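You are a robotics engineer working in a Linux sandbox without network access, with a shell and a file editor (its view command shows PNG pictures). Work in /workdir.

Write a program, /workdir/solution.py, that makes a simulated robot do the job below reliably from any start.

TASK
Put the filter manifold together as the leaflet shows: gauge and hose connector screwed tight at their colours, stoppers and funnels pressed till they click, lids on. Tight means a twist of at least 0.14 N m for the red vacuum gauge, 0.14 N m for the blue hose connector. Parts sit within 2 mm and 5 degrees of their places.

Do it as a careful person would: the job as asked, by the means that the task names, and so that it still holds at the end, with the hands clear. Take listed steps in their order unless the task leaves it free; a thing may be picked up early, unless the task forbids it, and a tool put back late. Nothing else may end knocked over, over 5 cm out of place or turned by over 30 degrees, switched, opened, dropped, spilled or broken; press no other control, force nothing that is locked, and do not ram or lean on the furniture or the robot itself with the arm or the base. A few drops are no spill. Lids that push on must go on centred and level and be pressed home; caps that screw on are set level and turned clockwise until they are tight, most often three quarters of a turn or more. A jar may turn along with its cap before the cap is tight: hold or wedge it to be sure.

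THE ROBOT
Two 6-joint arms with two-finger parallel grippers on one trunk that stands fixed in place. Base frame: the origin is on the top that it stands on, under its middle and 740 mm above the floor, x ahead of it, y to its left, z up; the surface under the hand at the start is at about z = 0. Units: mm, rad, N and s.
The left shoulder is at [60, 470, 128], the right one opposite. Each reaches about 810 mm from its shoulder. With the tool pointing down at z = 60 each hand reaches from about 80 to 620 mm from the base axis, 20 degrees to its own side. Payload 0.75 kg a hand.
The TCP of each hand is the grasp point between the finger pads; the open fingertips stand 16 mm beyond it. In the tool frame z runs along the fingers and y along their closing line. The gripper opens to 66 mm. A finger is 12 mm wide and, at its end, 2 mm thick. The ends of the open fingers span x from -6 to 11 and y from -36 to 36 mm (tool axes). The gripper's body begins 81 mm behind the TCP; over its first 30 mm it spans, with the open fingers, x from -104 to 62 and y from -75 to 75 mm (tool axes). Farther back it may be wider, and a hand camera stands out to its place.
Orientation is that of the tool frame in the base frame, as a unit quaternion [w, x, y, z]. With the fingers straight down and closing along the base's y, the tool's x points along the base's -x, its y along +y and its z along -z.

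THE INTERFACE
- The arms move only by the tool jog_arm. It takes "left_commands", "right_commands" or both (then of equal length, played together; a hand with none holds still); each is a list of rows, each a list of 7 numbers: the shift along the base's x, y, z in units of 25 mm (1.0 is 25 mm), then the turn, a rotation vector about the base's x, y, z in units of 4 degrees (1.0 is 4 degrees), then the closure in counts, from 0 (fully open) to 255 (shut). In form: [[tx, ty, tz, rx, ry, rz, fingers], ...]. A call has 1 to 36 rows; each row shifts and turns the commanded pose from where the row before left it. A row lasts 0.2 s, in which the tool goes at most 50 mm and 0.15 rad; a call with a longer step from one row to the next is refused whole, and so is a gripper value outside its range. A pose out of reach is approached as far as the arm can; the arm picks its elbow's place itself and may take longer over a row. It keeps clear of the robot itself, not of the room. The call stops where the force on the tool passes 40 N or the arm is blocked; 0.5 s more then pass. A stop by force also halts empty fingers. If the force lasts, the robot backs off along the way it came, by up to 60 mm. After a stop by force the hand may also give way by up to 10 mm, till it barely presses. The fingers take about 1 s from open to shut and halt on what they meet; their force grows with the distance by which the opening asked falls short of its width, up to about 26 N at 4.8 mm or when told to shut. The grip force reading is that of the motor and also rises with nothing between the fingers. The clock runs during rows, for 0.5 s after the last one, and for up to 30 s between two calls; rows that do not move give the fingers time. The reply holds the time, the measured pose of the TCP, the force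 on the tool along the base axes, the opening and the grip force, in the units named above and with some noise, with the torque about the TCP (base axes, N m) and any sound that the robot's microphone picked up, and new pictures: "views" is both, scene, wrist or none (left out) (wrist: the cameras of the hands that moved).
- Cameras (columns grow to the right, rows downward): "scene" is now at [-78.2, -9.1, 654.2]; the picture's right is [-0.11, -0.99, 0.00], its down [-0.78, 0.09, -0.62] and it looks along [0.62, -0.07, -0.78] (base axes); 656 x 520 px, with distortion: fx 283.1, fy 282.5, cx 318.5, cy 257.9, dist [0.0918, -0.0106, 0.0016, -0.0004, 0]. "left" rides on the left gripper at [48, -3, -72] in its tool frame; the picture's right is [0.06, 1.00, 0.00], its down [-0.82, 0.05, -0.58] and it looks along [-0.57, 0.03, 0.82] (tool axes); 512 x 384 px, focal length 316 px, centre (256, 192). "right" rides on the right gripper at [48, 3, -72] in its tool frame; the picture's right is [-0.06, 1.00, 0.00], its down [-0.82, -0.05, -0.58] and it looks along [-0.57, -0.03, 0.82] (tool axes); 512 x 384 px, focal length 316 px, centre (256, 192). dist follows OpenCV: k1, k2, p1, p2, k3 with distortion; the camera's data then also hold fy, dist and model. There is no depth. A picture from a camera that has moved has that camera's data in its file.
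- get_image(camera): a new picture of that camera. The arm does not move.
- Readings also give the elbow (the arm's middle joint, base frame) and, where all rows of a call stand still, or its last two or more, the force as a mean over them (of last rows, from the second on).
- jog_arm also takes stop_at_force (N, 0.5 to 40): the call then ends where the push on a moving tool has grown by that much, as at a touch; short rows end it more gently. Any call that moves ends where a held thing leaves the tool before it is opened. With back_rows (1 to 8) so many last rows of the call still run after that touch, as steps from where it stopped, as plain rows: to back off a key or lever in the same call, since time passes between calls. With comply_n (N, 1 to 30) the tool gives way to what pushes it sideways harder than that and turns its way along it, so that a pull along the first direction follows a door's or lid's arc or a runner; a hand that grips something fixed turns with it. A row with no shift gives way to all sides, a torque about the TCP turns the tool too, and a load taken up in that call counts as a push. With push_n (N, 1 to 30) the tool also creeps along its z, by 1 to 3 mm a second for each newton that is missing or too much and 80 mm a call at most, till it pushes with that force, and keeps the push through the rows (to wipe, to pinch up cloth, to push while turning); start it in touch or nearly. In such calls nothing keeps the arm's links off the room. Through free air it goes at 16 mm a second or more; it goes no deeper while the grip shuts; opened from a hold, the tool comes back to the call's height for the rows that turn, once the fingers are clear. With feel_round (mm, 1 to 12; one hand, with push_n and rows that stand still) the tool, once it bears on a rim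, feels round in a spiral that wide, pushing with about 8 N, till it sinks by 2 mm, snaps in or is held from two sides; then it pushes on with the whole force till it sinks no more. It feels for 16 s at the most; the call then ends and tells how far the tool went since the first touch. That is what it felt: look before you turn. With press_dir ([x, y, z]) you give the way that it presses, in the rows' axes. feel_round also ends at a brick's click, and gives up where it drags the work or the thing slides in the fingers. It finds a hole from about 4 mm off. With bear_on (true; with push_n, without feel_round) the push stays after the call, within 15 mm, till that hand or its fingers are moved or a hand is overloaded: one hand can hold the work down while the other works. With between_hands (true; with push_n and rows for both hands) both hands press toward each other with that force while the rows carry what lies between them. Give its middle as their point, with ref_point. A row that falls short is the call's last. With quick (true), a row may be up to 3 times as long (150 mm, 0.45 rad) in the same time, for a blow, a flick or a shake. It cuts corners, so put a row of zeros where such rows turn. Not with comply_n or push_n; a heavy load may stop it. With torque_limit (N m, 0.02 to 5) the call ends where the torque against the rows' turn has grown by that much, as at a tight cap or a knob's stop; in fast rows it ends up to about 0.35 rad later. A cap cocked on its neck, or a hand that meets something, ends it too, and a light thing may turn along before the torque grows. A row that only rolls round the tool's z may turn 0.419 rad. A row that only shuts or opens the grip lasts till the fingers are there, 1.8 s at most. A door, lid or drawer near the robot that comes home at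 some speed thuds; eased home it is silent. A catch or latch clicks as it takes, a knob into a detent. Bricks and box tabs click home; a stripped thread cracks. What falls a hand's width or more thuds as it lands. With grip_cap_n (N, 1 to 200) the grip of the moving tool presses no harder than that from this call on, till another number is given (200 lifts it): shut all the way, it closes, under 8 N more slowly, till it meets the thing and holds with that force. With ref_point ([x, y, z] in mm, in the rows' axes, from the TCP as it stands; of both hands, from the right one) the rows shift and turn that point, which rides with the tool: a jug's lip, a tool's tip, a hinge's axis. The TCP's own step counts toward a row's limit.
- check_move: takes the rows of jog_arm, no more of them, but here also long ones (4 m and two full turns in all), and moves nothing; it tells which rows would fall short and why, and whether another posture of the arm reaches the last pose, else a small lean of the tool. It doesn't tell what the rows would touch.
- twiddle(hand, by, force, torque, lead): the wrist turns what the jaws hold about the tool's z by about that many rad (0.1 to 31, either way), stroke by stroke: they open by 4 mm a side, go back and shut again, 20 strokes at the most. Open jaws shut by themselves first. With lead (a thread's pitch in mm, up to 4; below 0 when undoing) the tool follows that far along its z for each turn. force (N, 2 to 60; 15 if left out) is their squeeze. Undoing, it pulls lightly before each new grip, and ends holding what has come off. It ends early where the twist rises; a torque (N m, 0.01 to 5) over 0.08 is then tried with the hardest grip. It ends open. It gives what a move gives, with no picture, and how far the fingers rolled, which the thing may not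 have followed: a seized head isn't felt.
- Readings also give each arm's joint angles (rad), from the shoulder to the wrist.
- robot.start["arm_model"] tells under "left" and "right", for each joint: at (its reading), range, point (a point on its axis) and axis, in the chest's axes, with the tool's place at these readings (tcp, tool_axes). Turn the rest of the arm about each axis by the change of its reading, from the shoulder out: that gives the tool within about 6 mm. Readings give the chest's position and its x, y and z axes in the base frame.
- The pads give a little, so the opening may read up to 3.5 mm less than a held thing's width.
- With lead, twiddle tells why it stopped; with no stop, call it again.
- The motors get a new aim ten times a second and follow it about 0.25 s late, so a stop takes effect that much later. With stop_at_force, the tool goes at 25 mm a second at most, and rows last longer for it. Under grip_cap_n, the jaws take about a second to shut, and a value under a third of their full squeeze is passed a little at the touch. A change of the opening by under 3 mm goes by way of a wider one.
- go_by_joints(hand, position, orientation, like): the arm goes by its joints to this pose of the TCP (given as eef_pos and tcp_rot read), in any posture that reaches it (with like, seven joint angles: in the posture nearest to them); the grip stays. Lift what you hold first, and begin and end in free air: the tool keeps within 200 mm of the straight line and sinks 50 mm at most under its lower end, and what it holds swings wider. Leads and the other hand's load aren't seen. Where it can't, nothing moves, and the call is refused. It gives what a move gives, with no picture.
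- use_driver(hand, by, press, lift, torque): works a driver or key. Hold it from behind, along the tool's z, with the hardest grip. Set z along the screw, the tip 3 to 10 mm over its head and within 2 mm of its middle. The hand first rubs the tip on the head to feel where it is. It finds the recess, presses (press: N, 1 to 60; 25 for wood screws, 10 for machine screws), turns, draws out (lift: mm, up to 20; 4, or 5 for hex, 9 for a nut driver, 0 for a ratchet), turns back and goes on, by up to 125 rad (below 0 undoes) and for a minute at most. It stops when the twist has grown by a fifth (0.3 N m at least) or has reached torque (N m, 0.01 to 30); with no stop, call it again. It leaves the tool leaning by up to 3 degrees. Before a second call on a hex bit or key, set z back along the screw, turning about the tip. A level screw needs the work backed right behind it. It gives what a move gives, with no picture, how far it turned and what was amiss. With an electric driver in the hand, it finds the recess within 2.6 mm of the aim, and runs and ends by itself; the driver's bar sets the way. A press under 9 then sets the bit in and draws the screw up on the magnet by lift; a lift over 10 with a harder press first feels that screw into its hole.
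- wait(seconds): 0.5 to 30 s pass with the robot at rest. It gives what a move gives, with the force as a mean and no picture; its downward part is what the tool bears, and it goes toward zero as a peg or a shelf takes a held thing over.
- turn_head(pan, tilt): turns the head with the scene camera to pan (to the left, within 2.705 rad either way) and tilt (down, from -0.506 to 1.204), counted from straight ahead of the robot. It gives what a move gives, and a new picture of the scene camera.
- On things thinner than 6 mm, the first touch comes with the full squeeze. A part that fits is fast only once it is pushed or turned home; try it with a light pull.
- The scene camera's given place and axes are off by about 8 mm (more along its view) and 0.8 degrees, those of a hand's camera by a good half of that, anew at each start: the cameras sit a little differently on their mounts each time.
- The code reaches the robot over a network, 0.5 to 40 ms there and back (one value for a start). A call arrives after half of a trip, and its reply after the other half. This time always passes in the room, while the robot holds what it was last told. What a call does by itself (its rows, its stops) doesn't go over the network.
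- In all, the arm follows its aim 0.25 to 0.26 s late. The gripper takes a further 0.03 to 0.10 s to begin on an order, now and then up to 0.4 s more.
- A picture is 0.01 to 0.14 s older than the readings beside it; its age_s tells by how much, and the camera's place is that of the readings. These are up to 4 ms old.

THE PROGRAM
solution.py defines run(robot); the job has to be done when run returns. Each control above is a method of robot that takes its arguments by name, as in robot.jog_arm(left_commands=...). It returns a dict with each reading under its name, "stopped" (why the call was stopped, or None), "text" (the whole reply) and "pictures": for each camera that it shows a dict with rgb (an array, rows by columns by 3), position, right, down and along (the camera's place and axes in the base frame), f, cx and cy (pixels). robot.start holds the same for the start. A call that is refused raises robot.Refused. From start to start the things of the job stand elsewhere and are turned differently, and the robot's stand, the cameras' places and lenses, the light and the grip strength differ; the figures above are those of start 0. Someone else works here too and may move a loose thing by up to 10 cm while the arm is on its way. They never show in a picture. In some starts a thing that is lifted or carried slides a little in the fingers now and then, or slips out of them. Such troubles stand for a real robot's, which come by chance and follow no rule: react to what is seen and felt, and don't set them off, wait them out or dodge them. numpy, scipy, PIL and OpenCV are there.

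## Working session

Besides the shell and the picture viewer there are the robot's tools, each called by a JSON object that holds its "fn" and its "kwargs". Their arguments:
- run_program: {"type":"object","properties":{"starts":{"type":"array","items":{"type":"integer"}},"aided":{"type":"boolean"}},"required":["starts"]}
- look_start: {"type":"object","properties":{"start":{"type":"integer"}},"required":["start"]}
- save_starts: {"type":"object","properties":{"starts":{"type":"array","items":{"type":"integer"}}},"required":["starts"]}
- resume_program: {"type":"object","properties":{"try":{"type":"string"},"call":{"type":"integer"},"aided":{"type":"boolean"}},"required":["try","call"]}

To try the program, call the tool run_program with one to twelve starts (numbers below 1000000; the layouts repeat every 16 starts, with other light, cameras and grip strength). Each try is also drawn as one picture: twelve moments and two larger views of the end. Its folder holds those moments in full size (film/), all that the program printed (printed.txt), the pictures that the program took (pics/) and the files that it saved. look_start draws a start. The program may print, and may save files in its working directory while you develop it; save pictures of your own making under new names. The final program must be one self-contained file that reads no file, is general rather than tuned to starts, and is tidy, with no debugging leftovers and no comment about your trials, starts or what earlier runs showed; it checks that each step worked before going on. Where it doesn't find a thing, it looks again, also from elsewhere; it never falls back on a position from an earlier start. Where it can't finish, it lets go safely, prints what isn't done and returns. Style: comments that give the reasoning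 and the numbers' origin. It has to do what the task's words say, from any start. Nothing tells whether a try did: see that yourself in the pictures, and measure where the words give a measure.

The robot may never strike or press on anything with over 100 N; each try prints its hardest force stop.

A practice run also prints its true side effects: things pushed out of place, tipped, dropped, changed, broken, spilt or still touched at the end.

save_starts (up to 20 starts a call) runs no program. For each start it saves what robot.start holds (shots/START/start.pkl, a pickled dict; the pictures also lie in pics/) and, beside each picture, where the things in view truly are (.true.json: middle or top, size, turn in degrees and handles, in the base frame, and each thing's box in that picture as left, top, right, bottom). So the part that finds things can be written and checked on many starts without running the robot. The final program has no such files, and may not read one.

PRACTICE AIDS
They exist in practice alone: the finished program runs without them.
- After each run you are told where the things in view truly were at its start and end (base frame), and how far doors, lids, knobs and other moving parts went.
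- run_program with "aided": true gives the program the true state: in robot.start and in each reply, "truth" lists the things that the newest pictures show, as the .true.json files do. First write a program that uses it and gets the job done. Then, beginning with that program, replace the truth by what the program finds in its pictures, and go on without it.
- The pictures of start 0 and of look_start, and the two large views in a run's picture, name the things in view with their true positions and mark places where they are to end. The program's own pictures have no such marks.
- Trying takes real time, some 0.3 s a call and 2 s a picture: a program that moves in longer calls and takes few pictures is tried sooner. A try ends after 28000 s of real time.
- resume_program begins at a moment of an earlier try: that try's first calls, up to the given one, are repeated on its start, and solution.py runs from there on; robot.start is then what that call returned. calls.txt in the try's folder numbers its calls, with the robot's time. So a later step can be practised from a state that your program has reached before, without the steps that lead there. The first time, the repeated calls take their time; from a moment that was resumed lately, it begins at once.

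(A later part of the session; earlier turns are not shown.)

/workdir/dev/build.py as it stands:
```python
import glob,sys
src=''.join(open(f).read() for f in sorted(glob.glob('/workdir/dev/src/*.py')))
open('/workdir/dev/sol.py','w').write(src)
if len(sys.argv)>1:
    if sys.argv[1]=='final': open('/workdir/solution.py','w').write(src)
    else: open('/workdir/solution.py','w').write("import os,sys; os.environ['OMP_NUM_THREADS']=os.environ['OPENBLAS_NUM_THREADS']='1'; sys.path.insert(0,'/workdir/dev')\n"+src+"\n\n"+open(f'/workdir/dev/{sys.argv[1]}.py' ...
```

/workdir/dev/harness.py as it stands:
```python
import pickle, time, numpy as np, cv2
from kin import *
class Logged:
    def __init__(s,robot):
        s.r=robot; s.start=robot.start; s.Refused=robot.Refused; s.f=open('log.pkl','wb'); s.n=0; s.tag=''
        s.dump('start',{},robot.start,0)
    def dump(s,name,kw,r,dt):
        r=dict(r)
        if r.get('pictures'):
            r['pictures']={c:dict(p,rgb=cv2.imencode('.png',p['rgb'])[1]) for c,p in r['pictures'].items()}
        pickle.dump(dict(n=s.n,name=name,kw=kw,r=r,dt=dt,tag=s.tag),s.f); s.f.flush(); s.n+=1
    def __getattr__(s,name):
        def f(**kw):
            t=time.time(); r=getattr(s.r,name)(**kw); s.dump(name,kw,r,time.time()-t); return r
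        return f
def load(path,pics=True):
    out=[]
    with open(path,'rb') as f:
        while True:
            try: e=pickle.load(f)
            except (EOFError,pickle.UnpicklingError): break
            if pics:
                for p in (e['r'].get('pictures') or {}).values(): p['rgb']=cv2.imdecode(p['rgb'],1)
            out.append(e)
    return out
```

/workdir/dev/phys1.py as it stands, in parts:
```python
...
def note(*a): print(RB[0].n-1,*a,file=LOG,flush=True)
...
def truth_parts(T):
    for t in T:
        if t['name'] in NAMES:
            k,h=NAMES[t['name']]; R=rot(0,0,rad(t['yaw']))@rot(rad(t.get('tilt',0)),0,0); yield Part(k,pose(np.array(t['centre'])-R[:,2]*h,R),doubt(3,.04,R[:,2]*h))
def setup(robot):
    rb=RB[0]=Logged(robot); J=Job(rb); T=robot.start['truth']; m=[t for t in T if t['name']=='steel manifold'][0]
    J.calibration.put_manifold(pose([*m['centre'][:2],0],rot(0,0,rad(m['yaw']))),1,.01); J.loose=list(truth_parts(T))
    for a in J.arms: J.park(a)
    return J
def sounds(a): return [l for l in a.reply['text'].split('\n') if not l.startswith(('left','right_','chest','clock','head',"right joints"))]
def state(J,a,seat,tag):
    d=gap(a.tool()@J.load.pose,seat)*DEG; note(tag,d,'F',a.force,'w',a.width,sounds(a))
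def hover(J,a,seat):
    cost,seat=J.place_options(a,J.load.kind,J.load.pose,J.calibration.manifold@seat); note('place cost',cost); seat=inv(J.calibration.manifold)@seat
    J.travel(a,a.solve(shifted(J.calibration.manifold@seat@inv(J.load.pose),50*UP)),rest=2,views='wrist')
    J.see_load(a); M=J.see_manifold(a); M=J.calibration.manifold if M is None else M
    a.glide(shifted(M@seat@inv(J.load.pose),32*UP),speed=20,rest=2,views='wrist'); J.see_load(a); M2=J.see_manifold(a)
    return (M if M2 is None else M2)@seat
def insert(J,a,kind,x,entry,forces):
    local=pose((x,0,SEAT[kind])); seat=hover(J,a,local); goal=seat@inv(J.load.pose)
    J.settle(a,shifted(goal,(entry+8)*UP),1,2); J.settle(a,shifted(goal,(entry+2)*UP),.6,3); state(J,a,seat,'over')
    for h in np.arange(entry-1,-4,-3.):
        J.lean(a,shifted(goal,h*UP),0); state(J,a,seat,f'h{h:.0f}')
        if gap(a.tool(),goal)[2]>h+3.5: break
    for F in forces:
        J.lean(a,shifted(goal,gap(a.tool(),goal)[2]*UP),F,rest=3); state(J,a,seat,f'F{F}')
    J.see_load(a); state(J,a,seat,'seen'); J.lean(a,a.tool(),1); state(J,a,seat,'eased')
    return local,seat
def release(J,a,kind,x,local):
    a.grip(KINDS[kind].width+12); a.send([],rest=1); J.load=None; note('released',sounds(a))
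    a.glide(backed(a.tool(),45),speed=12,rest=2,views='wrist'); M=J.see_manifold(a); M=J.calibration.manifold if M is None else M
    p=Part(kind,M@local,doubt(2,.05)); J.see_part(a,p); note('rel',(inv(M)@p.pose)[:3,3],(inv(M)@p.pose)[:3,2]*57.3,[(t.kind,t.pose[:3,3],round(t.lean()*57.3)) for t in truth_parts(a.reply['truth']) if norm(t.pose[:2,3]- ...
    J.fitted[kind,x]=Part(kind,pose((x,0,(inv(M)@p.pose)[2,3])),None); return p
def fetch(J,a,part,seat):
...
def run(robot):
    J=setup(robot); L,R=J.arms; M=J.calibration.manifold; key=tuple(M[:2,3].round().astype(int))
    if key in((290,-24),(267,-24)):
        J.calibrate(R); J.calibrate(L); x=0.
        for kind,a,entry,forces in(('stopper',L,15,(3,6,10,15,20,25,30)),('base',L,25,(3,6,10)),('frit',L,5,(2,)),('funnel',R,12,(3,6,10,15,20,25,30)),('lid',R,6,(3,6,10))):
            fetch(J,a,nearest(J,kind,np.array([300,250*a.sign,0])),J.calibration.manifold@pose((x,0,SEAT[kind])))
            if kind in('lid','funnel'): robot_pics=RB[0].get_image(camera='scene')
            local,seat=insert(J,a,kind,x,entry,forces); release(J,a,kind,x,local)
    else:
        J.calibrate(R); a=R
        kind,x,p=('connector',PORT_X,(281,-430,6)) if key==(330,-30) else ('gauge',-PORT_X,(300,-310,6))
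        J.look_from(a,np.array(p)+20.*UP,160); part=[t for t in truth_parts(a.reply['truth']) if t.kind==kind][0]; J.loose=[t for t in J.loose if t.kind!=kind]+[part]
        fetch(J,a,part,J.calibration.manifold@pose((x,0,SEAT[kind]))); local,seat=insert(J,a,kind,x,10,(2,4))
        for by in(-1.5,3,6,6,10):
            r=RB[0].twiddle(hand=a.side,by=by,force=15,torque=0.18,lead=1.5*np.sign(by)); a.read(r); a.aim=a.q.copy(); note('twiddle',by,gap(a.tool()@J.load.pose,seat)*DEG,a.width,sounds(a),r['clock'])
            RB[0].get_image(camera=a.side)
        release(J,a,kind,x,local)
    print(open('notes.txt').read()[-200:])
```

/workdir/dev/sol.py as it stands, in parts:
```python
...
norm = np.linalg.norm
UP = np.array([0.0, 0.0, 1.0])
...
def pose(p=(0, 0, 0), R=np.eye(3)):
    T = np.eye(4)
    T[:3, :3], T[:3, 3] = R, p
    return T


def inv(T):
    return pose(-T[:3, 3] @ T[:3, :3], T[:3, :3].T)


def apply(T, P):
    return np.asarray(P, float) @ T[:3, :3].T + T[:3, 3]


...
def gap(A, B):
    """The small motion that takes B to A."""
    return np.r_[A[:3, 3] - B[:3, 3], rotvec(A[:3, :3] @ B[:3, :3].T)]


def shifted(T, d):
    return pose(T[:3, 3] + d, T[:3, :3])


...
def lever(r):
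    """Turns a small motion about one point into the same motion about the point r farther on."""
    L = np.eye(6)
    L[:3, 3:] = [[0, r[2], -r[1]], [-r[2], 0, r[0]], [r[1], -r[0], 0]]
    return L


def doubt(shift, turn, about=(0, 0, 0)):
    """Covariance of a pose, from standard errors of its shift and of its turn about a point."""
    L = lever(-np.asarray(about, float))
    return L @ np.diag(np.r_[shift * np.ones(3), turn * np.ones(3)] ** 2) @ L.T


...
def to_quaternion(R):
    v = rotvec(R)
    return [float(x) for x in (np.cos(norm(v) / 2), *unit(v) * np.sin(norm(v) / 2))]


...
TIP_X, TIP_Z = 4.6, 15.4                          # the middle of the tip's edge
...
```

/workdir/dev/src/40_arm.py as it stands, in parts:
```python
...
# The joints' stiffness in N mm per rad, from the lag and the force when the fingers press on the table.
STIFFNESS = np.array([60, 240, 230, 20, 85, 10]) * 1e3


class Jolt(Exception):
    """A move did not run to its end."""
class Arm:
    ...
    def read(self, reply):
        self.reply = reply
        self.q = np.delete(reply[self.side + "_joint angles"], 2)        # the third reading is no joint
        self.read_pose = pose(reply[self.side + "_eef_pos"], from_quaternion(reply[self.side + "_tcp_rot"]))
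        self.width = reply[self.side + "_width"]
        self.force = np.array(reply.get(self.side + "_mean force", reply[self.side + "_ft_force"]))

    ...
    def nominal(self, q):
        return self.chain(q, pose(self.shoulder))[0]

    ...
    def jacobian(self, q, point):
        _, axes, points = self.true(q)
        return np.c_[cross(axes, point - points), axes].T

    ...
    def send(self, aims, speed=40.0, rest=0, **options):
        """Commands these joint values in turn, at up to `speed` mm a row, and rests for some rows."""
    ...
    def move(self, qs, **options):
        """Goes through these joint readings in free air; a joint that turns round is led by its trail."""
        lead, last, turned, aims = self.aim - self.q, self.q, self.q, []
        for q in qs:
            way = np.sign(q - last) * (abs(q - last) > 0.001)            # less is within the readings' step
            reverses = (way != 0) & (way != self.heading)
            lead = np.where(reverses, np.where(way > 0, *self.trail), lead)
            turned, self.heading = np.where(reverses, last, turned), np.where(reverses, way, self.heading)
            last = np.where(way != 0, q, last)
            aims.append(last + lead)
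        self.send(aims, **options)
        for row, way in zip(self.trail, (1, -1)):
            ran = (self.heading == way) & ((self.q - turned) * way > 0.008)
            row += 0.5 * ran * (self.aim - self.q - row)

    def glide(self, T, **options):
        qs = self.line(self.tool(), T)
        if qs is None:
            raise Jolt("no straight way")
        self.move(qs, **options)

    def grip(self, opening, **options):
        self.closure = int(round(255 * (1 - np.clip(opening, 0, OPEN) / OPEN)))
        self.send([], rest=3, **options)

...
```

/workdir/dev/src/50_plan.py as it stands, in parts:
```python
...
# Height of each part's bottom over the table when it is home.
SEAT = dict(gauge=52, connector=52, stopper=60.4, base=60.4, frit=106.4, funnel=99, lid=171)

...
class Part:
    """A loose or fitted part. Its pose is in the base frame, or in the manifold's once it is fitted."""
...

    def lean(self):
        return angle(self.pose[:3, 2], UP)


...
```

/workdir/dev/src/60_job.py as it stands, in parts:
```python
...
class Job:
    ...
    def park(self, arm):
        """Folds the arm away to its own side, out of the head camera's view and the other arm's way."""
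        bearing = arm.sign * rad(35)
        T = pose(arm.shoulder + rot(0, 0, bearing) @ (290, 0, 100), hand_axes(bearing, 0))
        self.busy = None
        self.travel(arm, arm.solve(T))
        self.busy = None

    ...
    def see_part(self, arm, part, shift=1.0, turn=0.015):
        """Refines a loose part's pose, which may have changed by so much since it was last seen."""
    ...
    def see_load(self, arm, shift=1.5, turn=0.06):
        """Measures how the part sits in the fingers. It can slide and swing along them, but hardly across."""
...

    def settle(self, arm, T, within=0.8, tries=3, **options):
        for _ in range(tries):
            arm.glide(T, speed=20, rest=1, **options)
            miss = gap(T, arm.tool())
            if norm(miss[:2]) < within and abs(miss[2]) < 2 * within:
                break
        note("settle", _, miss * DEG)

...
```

View /workdir/start0/pics/000_scene.png

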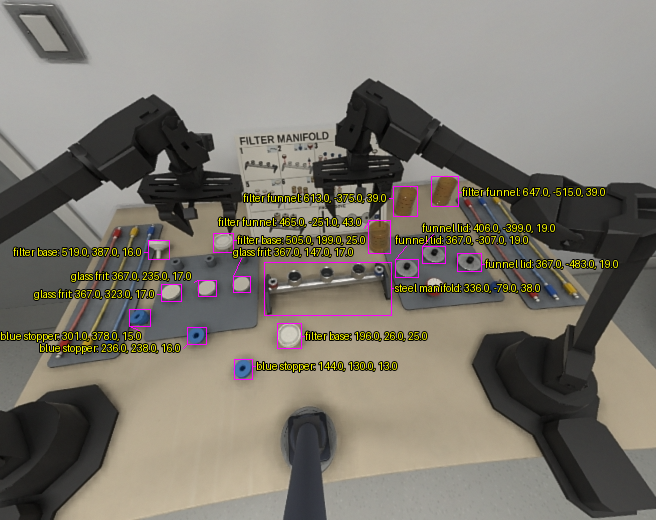

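```bash
cd /workdir; cat dev/lagv.py; python dev/lagv.py 008_start15 left 10 44 | cut -c1-200
```

```text
from kin import *
from harness import load
import sys
run,h,a,b=sys.argv[1],sys.argv[2],int(sys.argv[3]),int(sys.argv[4])
L=load(f'/workdir/runs/{run}/log.pkl',False); p,R=fk(h,q6(L[0]['r'],h)); q0=qc0=q6(L[0]['r'],h)
for e in L[1:b+1]:
    rows=e['kw'].get(h+'_commands')
    if not rows: continue
    for r in rows: p=p+np.array(r[:3])*25; R=exp(np.radians(r[3:6])*4)@R
    qc=ik(h,p,R); q=q6(e['r'],h)
    if qc is None: continue
    if e['n']>=a: print(e['n'],len(rows),'dcmd',((qc-qc0)*1e3).round(0),'dq',((q-q0)*1e3).round(0),'lag',((qc-q)*1e3).round(0),'p',np.array(e['r'][h+'_eef_pos']),'q',q[[1,2,4]])
    q0,qc0=q,qc
11 32 dcmd [1762.  615. -798.   -1.  199.   19.] dq [1758.  588. -766.    3.  182.   24.] lag [  9.  10. -16. -13.   6.   2.] p [247.9  55.  243.1] q [0.35 1.05 1.74]
12 12 dcmd [ 167. -109.  367. -116. -304. 1238.] dq [ 179.  -73.  349. -138. -295. 1244.] lag [ -3. -26.   2.   8.  -3.  -4.] p [194.4  47.  172.8] q [0.27 1.4  1.44]
13 19 dcmd [ -302.   328.  -507.   317.   122. -2155.] dq [ -312.   311.  -511.   341.   138. -2157.] lag [  6.  -9.   6. -16. -19.  -2.] p [307.9  -2.5 181.4] q [0.58 0.89 1.58]
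14 15 dcmd [ 119. -614. 1141. -144. -953.  862.] dq [ 112. -608. 1148. -121. -967.  819.] lag [ 14. -16.  -1. -39.  -5.  41.] p [235.1  84.5 128.4] q [-0.02  2.03  0.61]
15 11 dcmd [ -78.  406. -779.  -81. 1071. -357.] dq [ -70.  388. -778. -101. 1073. -321.] lag [  6.   3.  -2. -18.  -7.   5.] p [275.4  98.3 174.8] q [0.36 1.25 1.69]
16 8 dcmd [ 198.  294. -422.   15. -187.  782.] dq [ 199.  289. -403.    4. -199.  781.] lag [  4.   8. -21.  -7.   5.   6.] p [237.8 -59.8 151.5] q [0.65 0.85 1.49]
17 10 dcmd [ 163. -452.  681. -251. -256.  640.] dq [ 167. -420.  665. -261. -257.  648.] lag [  0. -24.  -5.   3.   6.  -2.] p [179.   27.3 162. ] q [0.23 1.52 1.23]
18 11 dcmd [ -436.  -379.   566.   324.   -19. -1071.] dq [ -439.  -393.   555.   337.    -1. -1075.] lag [  4. -10.   5. -10. -12.   2.] p [213.6 218.4 134. ] q [-0.16  2.07  1.23]
19 5 dcmd [  -0.   86.  118.  -51. -356.  184.] dq [   0.   56.  122.  -50. -355.  176.] lag [  4.  20.   1. -10. -13.  10.] p [238.6 199.6  86.9] q [-0.1   2.19  0.87]
20 4 dcmd [ -4.  82.  21.   2. -89.  13.] dq [ -6.  79.  23.   7. -92.   2.] lag [  5.  23.  -1. -16.  -9.  21.] p [242.6 195.8  57.8] q [-0.02  2.22  0.78]
21 2 dcmd [ -7.  32.  11.   8. -43. -24.] dq [ -5.  34.   8.   3. -40.  -9.] lag [  3.  21.   2. -10. -13.   6.] p [245.2 195.   45.3] q [0.01 2.23 0.74]
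22 2 dcmd [ -3.  14.   7.   5. -24.   6.] dq [ -3.  14.   7.   5. -25.  -3.] lag [  3.  21.   1. -11. -11.  15.] p [245.8 194.7  39.5] q [0.02 2.23 0.72]
23 3 dcmd [0. 0. 0. 0. 0. 0.] dq [ 1.  0.  4.  0. -3.  3.] lag [  2.  21.  -3. -11.  -8.  12.] p [245.2 194.5  39. ] q [0.02 2.24 0.71]
24 2 dcmd [0. 0. 0. 0. 0. 0.] dq [0. 0. 0. 0. 0. 0.] lag [  2.  21.  -3. -11.  -8.  12.] p [245.2 194.5  39. ] q [0.02 2.24 0.71]
25 7 dcmd [  -0. -104.  -51.    5.  108.  -12.] dq [ -3. -76. -37.   6. 103.  -9.] lag [  5.  -7. -17. -12.  -3.   8.] p [244.7 195.3  70.9] q [-0.05  2.2   0.82]
26 16 dcmd [  154.   628. -1136.     5.   543.   -21.] dq [  155.   611. -1126.     1.   527.   -12.] lag [  5.  10. -27.  -7.  13.  -0.] p [290.7 -20.6 136.4] q [0.56 1.07 1.34]
27 3 dcmd [  0. -27.  70.   2. -64. -11.] dq [  0.   0.  54.   4. -56.  -7.] lag [  5. -17. -10. -10.   5.  -5.] p [289.8 -19.9 120.1] q [0.56 1.13 1.29]
28 2 dcmd [  2.  -4.  17.  -3. -17.  14.] dq [  0.   0.  14.   0. -12.   0.] lag [  7. -21.  -8. -13.   0.   9.] p [289.4 -19.  116. ] q [0.56 1.14 1.28]
29 2 dcmd [  2.   0.  17.  -4. -22.   2.] dq [  2.   0.  13.  -5. -19.   0.] lag [  7. -21.  -4. -11.  -3.  11.] p [289.3 -19.5 112.1] q [0.56 1.15 1.26]
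30 2 dcmd [ 0. -0.  4.  1. -3.  2.] dq [ 0. -2.  1.  0. -4.  0.] lag [  7. -19.  -1. -11.  -2.  13.] p [289.4 -19.9 111.9] q [0.56 1.16 1.25]
31 3 dcmd [ 0. 36.  3.  1. -0.  2.] dq [ 0.  7. 14.  0. -9.  9.] lag [  7.  10. -12. -10.   7.   6.] p [288.8 -18.8 104.8] q [0.56 1.17 1.24]
32 3 dcmd [-0.  2. -1.  1. -4. -7.] dq [ 2.  0.  0. -2. -1. -2.] lag [  5.  11. -12.  -7.   4.   1.] p [288.5 -19.  104.5] q [0.56 1.17 1.24]
33 3 dcmd [-2.  2.  7.  3. -9. -5.] dq [ 0.  3.  2.  0. -7.  0.] lag [ 3. 10. -8. -4.  2. -4.] p [288.6 -19.8 102.4] q [0.57 1.17 1.24]
34 3 dcmd [-2.  2.  7.  3. -9. -4.] dq [ 0.  4.  4.  3. -6. -8.] lag [ 1.  8. -5. -4. -0.  0.] p [288.2 -20.4  99.2] q [0.57 1.18 1.23]
35 3 dcmd [-2.  2.  6. -0. -9.  4.] dq [-2.  3.  5.  2. -7.  1.] lag [ 1.  8. -4. -6. -2.  3.] p [288.8 -19.9  96.2] q [0.57 1.18 1.22]
36 3 dcmd [ 0.  2.  6. -2. -9.  3.] dq [ 0.  0.  3.  2. -5.  2.] lag [  1.  10.  -0. -10.  -5.   4.] p [289.2 -19.8  95.6] q [0.57 1.18 1.22]
37 3 dcmd [ 0.  2.  6. -4. -9.  1.] dq [  0.  -7.  13.   0. -14.   0.] lag [  1.  19.  -7. -14.   0.   5.] p [289.3 -19.7  95.5] q [0.57 1.2  1.2 ]
38 4 dcmd [ 0.  4. -2. -4.  9.  1.] dq [ 0.  0.  0. -2.  0.  0.] lag [  1.  24.  -9. -16.  10.   6.] p [289.3 -19.7  95.5] q [0.57 1.2  1.2 ]
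39 5 dcmd [ 0.  7.  4. -1.  1.  1.] dq [ 0. -2.  3. -2. -3.  2.] lag [  1.  32.  -8. -15.  14.   5.] p [289.3 -19.7  95.4] q [0.56 1.2  1.2 ]
40 5 dcmd [ 0.  9.  6.  2.  1. -1.] dq [ 0.  0.  0.  0. -2.  0.] lag [  1.  41.  -2. -13.  17.   4.] p [289.3 -19.8  95.3] q [0.56 1.2  1.2 ]
41 6 dcmd [ 0. 11.  7.  3.  2. -1.] dq [ 2.  0.  2. -1.  0.  5.] lag [-0. 53.  4. -9. 19. -2.] p [289.2 -19.7  95.1] q [0.56 1.2  1.2 ]
42 6 dcmd [-1. 11.  7.  5.  2. -6.] dq [-2.  0.  0.  0. -2. -5.] lag [ 0. 64. 11. -5. 22. -3.] p [289.2 -19.7  95.1] q [0.56 1.2  1.2 ]
43 6 dcmd [ 1. 11.  7.  6.  2. -1.] dq [ 0. -3.  3.  1. -1. -4.] lag [ 1. 78. 15.  0. 25.  0.] p [289.2 -19.5  95.3] q [0.56 1.2  1.2 ]
```

```bash
cd /workdir; python - <<'E'
import re
p='dev/src/40_arm.py'; s=open(p).read()
s=s.replace('''STIFFNESS = np.array([60, 240, 230, 20, 85, 10]) * 1e3
''','''STIFFNESS = np.array([60, 240, 230, 20, 85, 10]) * 1e3
# In a fine move these errors count alike: sideways, height, tilt, and roll, which round parts hardly mind.
CARE = np.array([0.2, 0.2, 1.5, 0.015, 0.015, 0.06])
''')
s=s.replace('''    def grip(self, opening''','''    def creep(self, T, point=(TIP_X, 0, 10), **options):
        """A fine move toward pose T, in which one point of the tool matters most.

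        The shoulder sticks over 10 mm or more at the tool when it turns round, and the elbow over
        5 mm. So they rather stand still, and the wrist takes up the error with a slight tilt.
        """
        tool = self.tool()
        p = apply(tool, point)
        miss, J = lever(p - tool[:3, 3]) @ gap(T, tool) / CARE, self.jacobian(self.q, p) / CARE[:, None]
        steps = [np.linalg.lstsq(J * (1, a, b, 1, 1, 1), miss, rcond=None)[0] for a in (1, 0) for b in (1, 0)]
        step = min(steps, key=lambda d: norm(J @ d - miss) ** 2 + (d * self.heading < -5e-4) @ (0, 9, 4, 0, 0, 0))
        self.move([self.q + step], **{"speed": 8, "rest": 1, **options})

    def lean(self, aim, force, point=(TIP_X, 0, 10), **options):
        """Adds to a command what the soft joints need to press straight down with this force."""
        self.send([aim - force * self.jacobian(self.q, apply(self.tool(), point))[2] / STIFFNESS],
                  **{"speed": 4, "rest": 2, **options})

    def anchor(self):
        """Rows only shift the command; this sets it outright, so that it is known. For free air."""
        T = self.nominal(self.q)
        self.read(self.robot.go_by_joints(hand=self.side, position=T[:3, 3].tolist(), orientation=to_quaternion(T[:3, :3]),
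                                          like=np.insert(self.q, 2, 0).tolist()))
        self.aim, self.heading = aim, np.zeros(6)

    def grip(self, opening''').replace('''        T = self.nominal(self.q)
        self.read(self.robot.go''','''        aim = self.q + self.trail.mean(0)
        T = self.nominal(aim)
        self.read(self.robot.go''')
s=s.replace("abs(q - last) > 0.001)            # less is within the readings' step","abs(q - last) > 5e-4)             # less is within the readings' step")
open(p,'w').write(s)
p='dev/src/60_job.py'; s=open(p).read()
s=s[:s.index('    def lean(self')]
s=s.replace('''    def settle(self, arm, T, within=0.8, tries=3, **options):
        for _ in range(tries):
            arm.glide(T, speed=20, rest=1, **options)
            miss = gap(T, arm.tool())
''','''    def settle(self, arm, T, within=0.8, tries=3, point=(TIP_X, 0, 10), **options):
        for _ in range(tries):
            arm.creep(T, point, **options)
            miss = gap(T @ pose(point), arm.tool() @ pose(point))
''').replace("abs(miss[2]) < 2 * within","abs(miss[2]) < 2")
open(p,'w').write(s)
p='dev/src/50_plan.py'; s=open(p).read()
s=s.replace("stopper=60.4, base=60.4, frit=106.4, funnel=99, lid=171","stopper=61.7, base=61.7, frit=107.7, funnel=100, lid=172")
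open(p,'w').write(s)
p='dev/phys1.py'; s=open(p).read()
s=s.replace("for a in J.arms: J.park(a)","for a in J.arms: a.anchor(); note('anchor',sounds(a),(a.aim-a.q)*1e3,a.reply['clock']); J.park(a)")
i=s.index('def insert'); j=s.index('def release')
s=s[:i]+'''def insert(J,a,kind,x,entry,forces):
    local=pose((x,0,SEAT[kind])); seat=hover(J,a,local,entry); goal=seat@inv(J.load.pose); pt=J.load.pose[:3,3]
    J.settle(a,shifted(goal,(entry+9)*UP),1,2,pt); J.settle(a,shifted(goal,(entry+4)*UP),.5,3,pt); state(J,a,seat,'over')
    stuck=0
    for k in range(20):
        d=gap(a.tool()@J.load.pose,seat); h=d[2]
        a.creep(shifted(goal,(h-2.5)*UP+d[:3]*(1,1,0)*(h<entry-3)),pt); state(J,a,seat,f'step{k}')
        stuck=stuck+1 if gap(a.tool()@J.load.pose,seat)[2]>h-1 else 0
        if stuck>=2 and a.force[2]>5.5 or stuck>=3 or h<-7: break
    aim=a.aim.copy()
    for F in forces:
        a.lean(aim,F,pt); state(J,a,seat,f'F{F}')
    a.send([],rest=1,views='both'); J.see_load(a); state(J,a,seat,'seen'); a.lean(aim,-3,pt); state(J,a,seat,'eased')
    return local,seat
'''+s[j:]
s=s.replace("def hover(J,a,seat):","def hover(J,a,seat,entry):").replace("inv(J.load.pose),50*UP)","inv(J.load.pose),(entry+35)*UP)").replace("a.glide(shifted(M@seat@inv(J.load.pose),32*UP),speed=20,rest=2,views='wrist')","a.creep(shifted(M@seat@inv(J.load.pose),(entry+18)*UP),rest=2,views='wrist')")
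s=s.replace("('stopper',L,15,(3,6,10,15,20,25,30)),('base',L,25,(3,6,10)),('frit',L,5,(2,)),('funnel',R,12,(3,6,10,15,20,25,30)),('lid',R,6,(3,6,10))","('stopper',L,13,(4,8,12)),('base',L,25,(4,8,12)),('frit',L,5,()),('funnel',R,12,(4,8,12,16)),('lid',R,6,(4,8))")
s=s.replace("            if kind in('lid','funnel'): robot_pics=RB[0].get_image(camera='scene')\n","")
s=s.replace("part=[t for t in truth_parts(a.reply['truth']) if t.kind==kind][0];","part=Part(kind,pose(p),doubt(6,.05));J.see_part(a,part);")
s=s.replace("a.read(r); a.aim=a.q.copy();","lead=a.aim-a.q; a.read(r); a.aim=a.q+lead;")
s=s.replace("    print(open('notes.txt').read()[-200:])","    note('trail',L.trail*1e3,R.trail*1e3)")
open(p,'w').write(s)
E
python dev/build.py phys1; python -c "import solution"
```

```text
(no output)
```

{"fn": "run_program", "kwargs": {"starts": [15,2,8,9], "aided": true}}

```text
start 15: the program ran to its end; ended at 290 s after 174 calls; force stops 0; side effects: none; picture: runs/009_start15/film.png
truly, at the start (base frame, mm): steel manifold middle [290.0, -24.0, 38.0], turned -88.0 degrees; filter base middle [414.0, 402.0, 31.0], turned -10.0 degrees; glass frit middle [317.0, 373.0, 17.0], turned -90.0 degrees; funnel lid middle [317.0, -257.0, 19.0], turned -90.0 degrees; filter base middle [105.0, 245.0, 25.0], turned -121.0 degrees; glass frit middle [317.0, 285.0, 17.0], turned -90.0 degrees; funnel lid middle [317.0, -345.0, 19.0], turned -90.0 degrees; filter base middle [165.0, 32.0, 25.0], turned 53.0 degrees; glass frit middle [317.0, 197.0, 17.0], turned -90.0 degrees; funnel lid middle [317.0, -433.0, 19.0], turned -90.0 degrees; blue stopper middle [232.0, 373.0, 19.0], turned -90.0 degrees; filter funnel middle [421.0, -132.0, 39.0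], turned -101.0 degrees; blue stopper middle [246.0, 192.0, 19.0], turned 117.0 degrees; filter funnel middle [443.0, -346.0, 45.0], turned -46.0 degrees; blue stopper middle [113.0, 116.0, 13.0], turned -51.0 degrees; filter funnel middle [551.0, -445.0, 39.0], turned -38.0 degrees
truly, at the end (base frame, mm): steel manifold middle [290.0, -24.0, 38.0], turned -88.0 degrees; filter base middle [290.0, -23.0, 85.0], turned -62.0 degrees; glass frit middle [317.0, 373.0, 17.0], turned -90.0 degrees; funnel lid middle [290.0, -23.0, 186.0], turned -72.0 degrees; filter base middle [105.0, 245.0, 25.0], turned -121.0 degrees; glass frit middle [290.0, -24.0, 111.0], turned -114.0 degrees; funnel lid middle [317.0, -345.0, 19.0], turned -90.0 degrees; filter base middle [165.0, 32.0, 25.0], turned 53.0 degrees; glass frit middle [317.0, 197.0, 17.0], turned -90.0 degrees; funnel lid middle [317.0, -433.0, 19.0], turned -90.0 degrees; blue stopper middle [232.0, 373.0, 19.0], turned -90.0 degrees; filter funnel middle [290.0, -23.0, 142.0], turned -70.0 degrees; blue stopper middle [290.0, -24.0, 74.0], turned 109.0 degrees; filter funnel middle [443.0, -346.0, 45.0], turned -46.0 degrees; blue stopper middle [113.0, 116.0, 13.0], turned -51.0 degrees; filter funnel middle [551.0, -445.0, 39.0], turned -38.0 degrees

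start 2: the program ran to its end; ended at 308 s after 178 calls; force stops 0; side effects: none; picture: runs/009_start2/film.png
truly, at the start (base frame, mm): steel manifold middle [267.0, -24.0, 38.0], turned 175.0 degrees; filter base middle [419.0, 336.0, 31.0], turned 29.0 degrees; glass frit middle [319.0, 373.0, 17.0], turned -92.0 degrees; funnel lid middle [317.0, -257.0, 19.0], turned -90.0 degrees; filter base middle [526.0, 252.0, 25.0], turned -171.0 degrees; glass frit middle [316.0, 286.0, 17.0], turned -92.0 degrees; funnel lid middle [317.0, -345.0, 19.0], turned -90.0 degrees; filter base middle [373.0, 96.0, 25.0], turned -98.0 degrees; glass frit middle [314.0, 198.0, 17.0], turned -92.0 degrees; funnel lid middle [320.0, -462.0, 19.0], turned -90.0 degrees; blue stopper middle [186.0, 383.0, 16.0], turned 25.0 degrees; filter funnel middle [386.0, -148.0, 39.0], turned -96.0 degrees; blue stopper middle [117.0, 254.0, 13.0], turned 101.0 degrees; filter funnel middle [458.0, -342.0, 43.0], turned -7.0 degrees; blue stopper middle [227.0, 222.0, 19.0], turned -15.0 degrees; filter funnel middle [405.0, -433.0, 45.0], turned -90.0 degrees
truly, at the end (base frame, mm): steel manifold middle [267.0, -24.0, 38.0], turned 175.0 degrees; filter base middle [267.0, -24.0, 85.0], turned -19.0 degrees; glass frit middle [319.0, 373.0, 17.0], turned -92.0 degrees; funnel lid middle [266.0, -25.0, 186.0], turned 55.0 degrees; filter base middle [526.0, 252.0, 25.0], turned -171.0 degrees; glass frit middle [267.0, -23.0, 111.0], turned -109.0 degrees; funnel lid middle [317.0, -345.0, 19.0], turned -90.0 degrees; filter base middle [373.0, 96.0, 25.0], turned -98.0 degrees; glass frit middle [314.0, 198.0, 17.0], turned -92.0 degrees; funnel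 lid middle [320.0, -462.0, 19.0], turned -90.0 degrees; blue stopper middle [186.0, 383.0, 16.0], turned 25.0 degrees; filter funnel middle [267.0, -24.0, 142.0], turned -34.0 degrees; blue stopper middle [117.0, 254.0, 13.0], turned 101.0 degrees; filter funnel middle [458.0, -342.0, 43.0], turned -7.0 degrees; blue stopper middle [267.0, -24.0, 74.0], turned 28.0 degrees; filter funnel middle [405.0, -433.0, 45.0], turned -90.0 degrees

start 8: the program ran to its end; ended at 339 s after 53 calls; force stops 0; side effects: none; picture: runs/009_start8/film.png
truly, at the start (base frame, mm): steel manifold middle [330.0, -30.0, 38.0], turned -90.0 degrees; filter base middle [429.0, 406.0, 31.0], turned -179.0 degrees; glass frit middle [367.0, 373.0, 17.0], turned -90.0 degrees; funnel lid middle [367.0, -257.0, 19.0], turned -90.0 degrees; filter base middle [441.0, -82.0, 25.0], turned 15.0 degrees; glass frit middle [367.0, 285.0, 17.0], turned -90.0 degrees; funnel lid middle [367.0, -345.0, 19.0], turned -90.0 degrees; filter base middle [443.0, 234.0, 31.0], turned -171.0 degrees; glass frit middle [367.0, 197.0, 17.0], turned -90.0 degrees; funnel lid middle [367.0, -433.0, 19.0], turned -90.0 degrees; blue stopper middle [232.0, 346.0, 15.0], turned -83.0 degrees; filter funnel middle [465.0, -189.0, 42.0], turned -41.0 degrees; blue stopper middle [250.0, 261.0, 19.0], turned 118.0 degrees; filter funnel middle [591.0, -342.0, 39.0], turned 152.0 degrees; blue stopper middle [194.0, 93.0, 13.0], turned -138.0 degrees; filter funnel middle [487.0, -483.0, 42.0], turned 82.0 degrees
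truly, at the end (base frame, mm): steel manifold middle [330.0, -30.0, 38.0], turned -90.0 degrees; filter base middle [429.0, 406.0, 31.0], turned -179.0 degrees; glass frit middle [367.0, 373.0, 17.0], turned -90.0 degrees; funnel lid middle [367.0, -257.0, 19.0], turned -90.0 degrees; filter base middle [441.0, -82.0, 25.0], turned 15.0 degrees; glass frit middle [367.0, 285.0, 17.0], turned -90.0 degrees; funnel lid middle [367.0, -345.0, 19.0], turned -90.0 degrees; filter base middle [443.0, 234.0, 31.0], turned -171.0 degrees; glass frit middle [367.0, 197.0, 17.0], turned -90.0 degrees; funnel lid middle [367.0, -433.0, 19.0], turned -90.0 degrees; blue stopper middle [232.0, 346.0, 15.0], turned -83.0 degrees; filter funnel middle [465.0, -189.0, 42.0], turned -41.0 degrees; blue stopper middle [250.0, 261.0, 19.0], turned 118.0 degrees; filter funnel middle [591.0, -342.0, 39.0], turned 152.0 degrees; blue stopper middle [194.0, 93.0, 13.0], turned -138.0 degrees; filter funnel middle [487.0, -483.0, 42.0], turned 82.0 degrees

start 9: the program ran to its end; ended at 220 s after 51 calls; force stops 0; side effects: none; picture: runs/009_start9/film.png
truly, at the start (base frame, mm): steel manifold middle [340.0, -172.0, 38.0], turned 3.0 degrees; filter base middle [460.0, 39.0, 25.0], turned 165.0 degrees; glass frit middle [367.0, 323.0, 17.0], turned -90.0 degrees; funnel lid middle [367.0, -307.0, 19.0], turned -90.0 degrees; filter base middle [482.0, 293.0, 31.0], turned 39.0 degrees; glass frit middle [367.0, 235.0, 17.0], turned -90.0 degrees; funnel lid middle [367.0, -395.0, 19.0], turned -90.0 degrees; filter base middle [374.0, -39.0, 25.0], turned 45.0 degrees; glass frit middle [367.0, 147.0, 17.0], turned -90.0 degrees; funnel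 lid middle [367.0, -483.0, 19.0], turned -90.0 degrees; blue stopper middle [176.0, 332.0, 13.0], turned 35.0 degrees; filter funnel middle [455.0, -307.0, 45.0], turned -90.0 degrees; blue stopper middle [259.0, 175.0, 19.0], turned 6.0 degrees; filter funnel middle [560.0, -454.0, 39.0], turned -145.0 degrees; blue stopper middle [149.0, 70.0, 13.0], turned 67.0 degrees; filter funnel middle [466.0, -523.0, 45.0], turned -104.0 degrees
truly, at the end (base frame, mm): steel manifold middle [340.0, -172.0, 38.0], turned 3.0 degrees; filter base middle [460.0, 39.0, 25.0], turned 165.0 degrees; glass frit middle [367.0, 323.0, 17.0], turned -90.0 degrees; funnel lid middle [367.0, -307.0, 19.0], turned -90.0 degrees; filter base middle [482.0, 293.0, 31.0], turned 39.0 degrees; glass frit middle [367.0, 235.0, 17.0], turned -90.0 degrees; funnel lid middle [367.0, -395.0, 19.0], turned -90.0 degrees; filter base middle [374.0, -39.0, 25.0], turned 45.0 degrees; glass frit middle [367.0, 147.0, 17.0], turned -90.0 degrees; funnel lid middle [367.0, -483.0, 19.0], turned -90.0 degrees; blue stopper middle [176.0, 332.0, 13.0], turned 35.0 degrees; filter funnel middle [455.0, -307.0, 45.0], turned -90.0 degrees; blue stopper middle [259.0, 175.0, 19.0], turned 6.0 degrees; filter funnel middle [560.0, -454.0, 39.0], turned -145.0 degrees; blue stopper middle [149.0, 70.0, 13.0], turned 67.0 degrees; filter funnel middle [466.0, -523.0, 45.0], turned -104.0 degrees
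```

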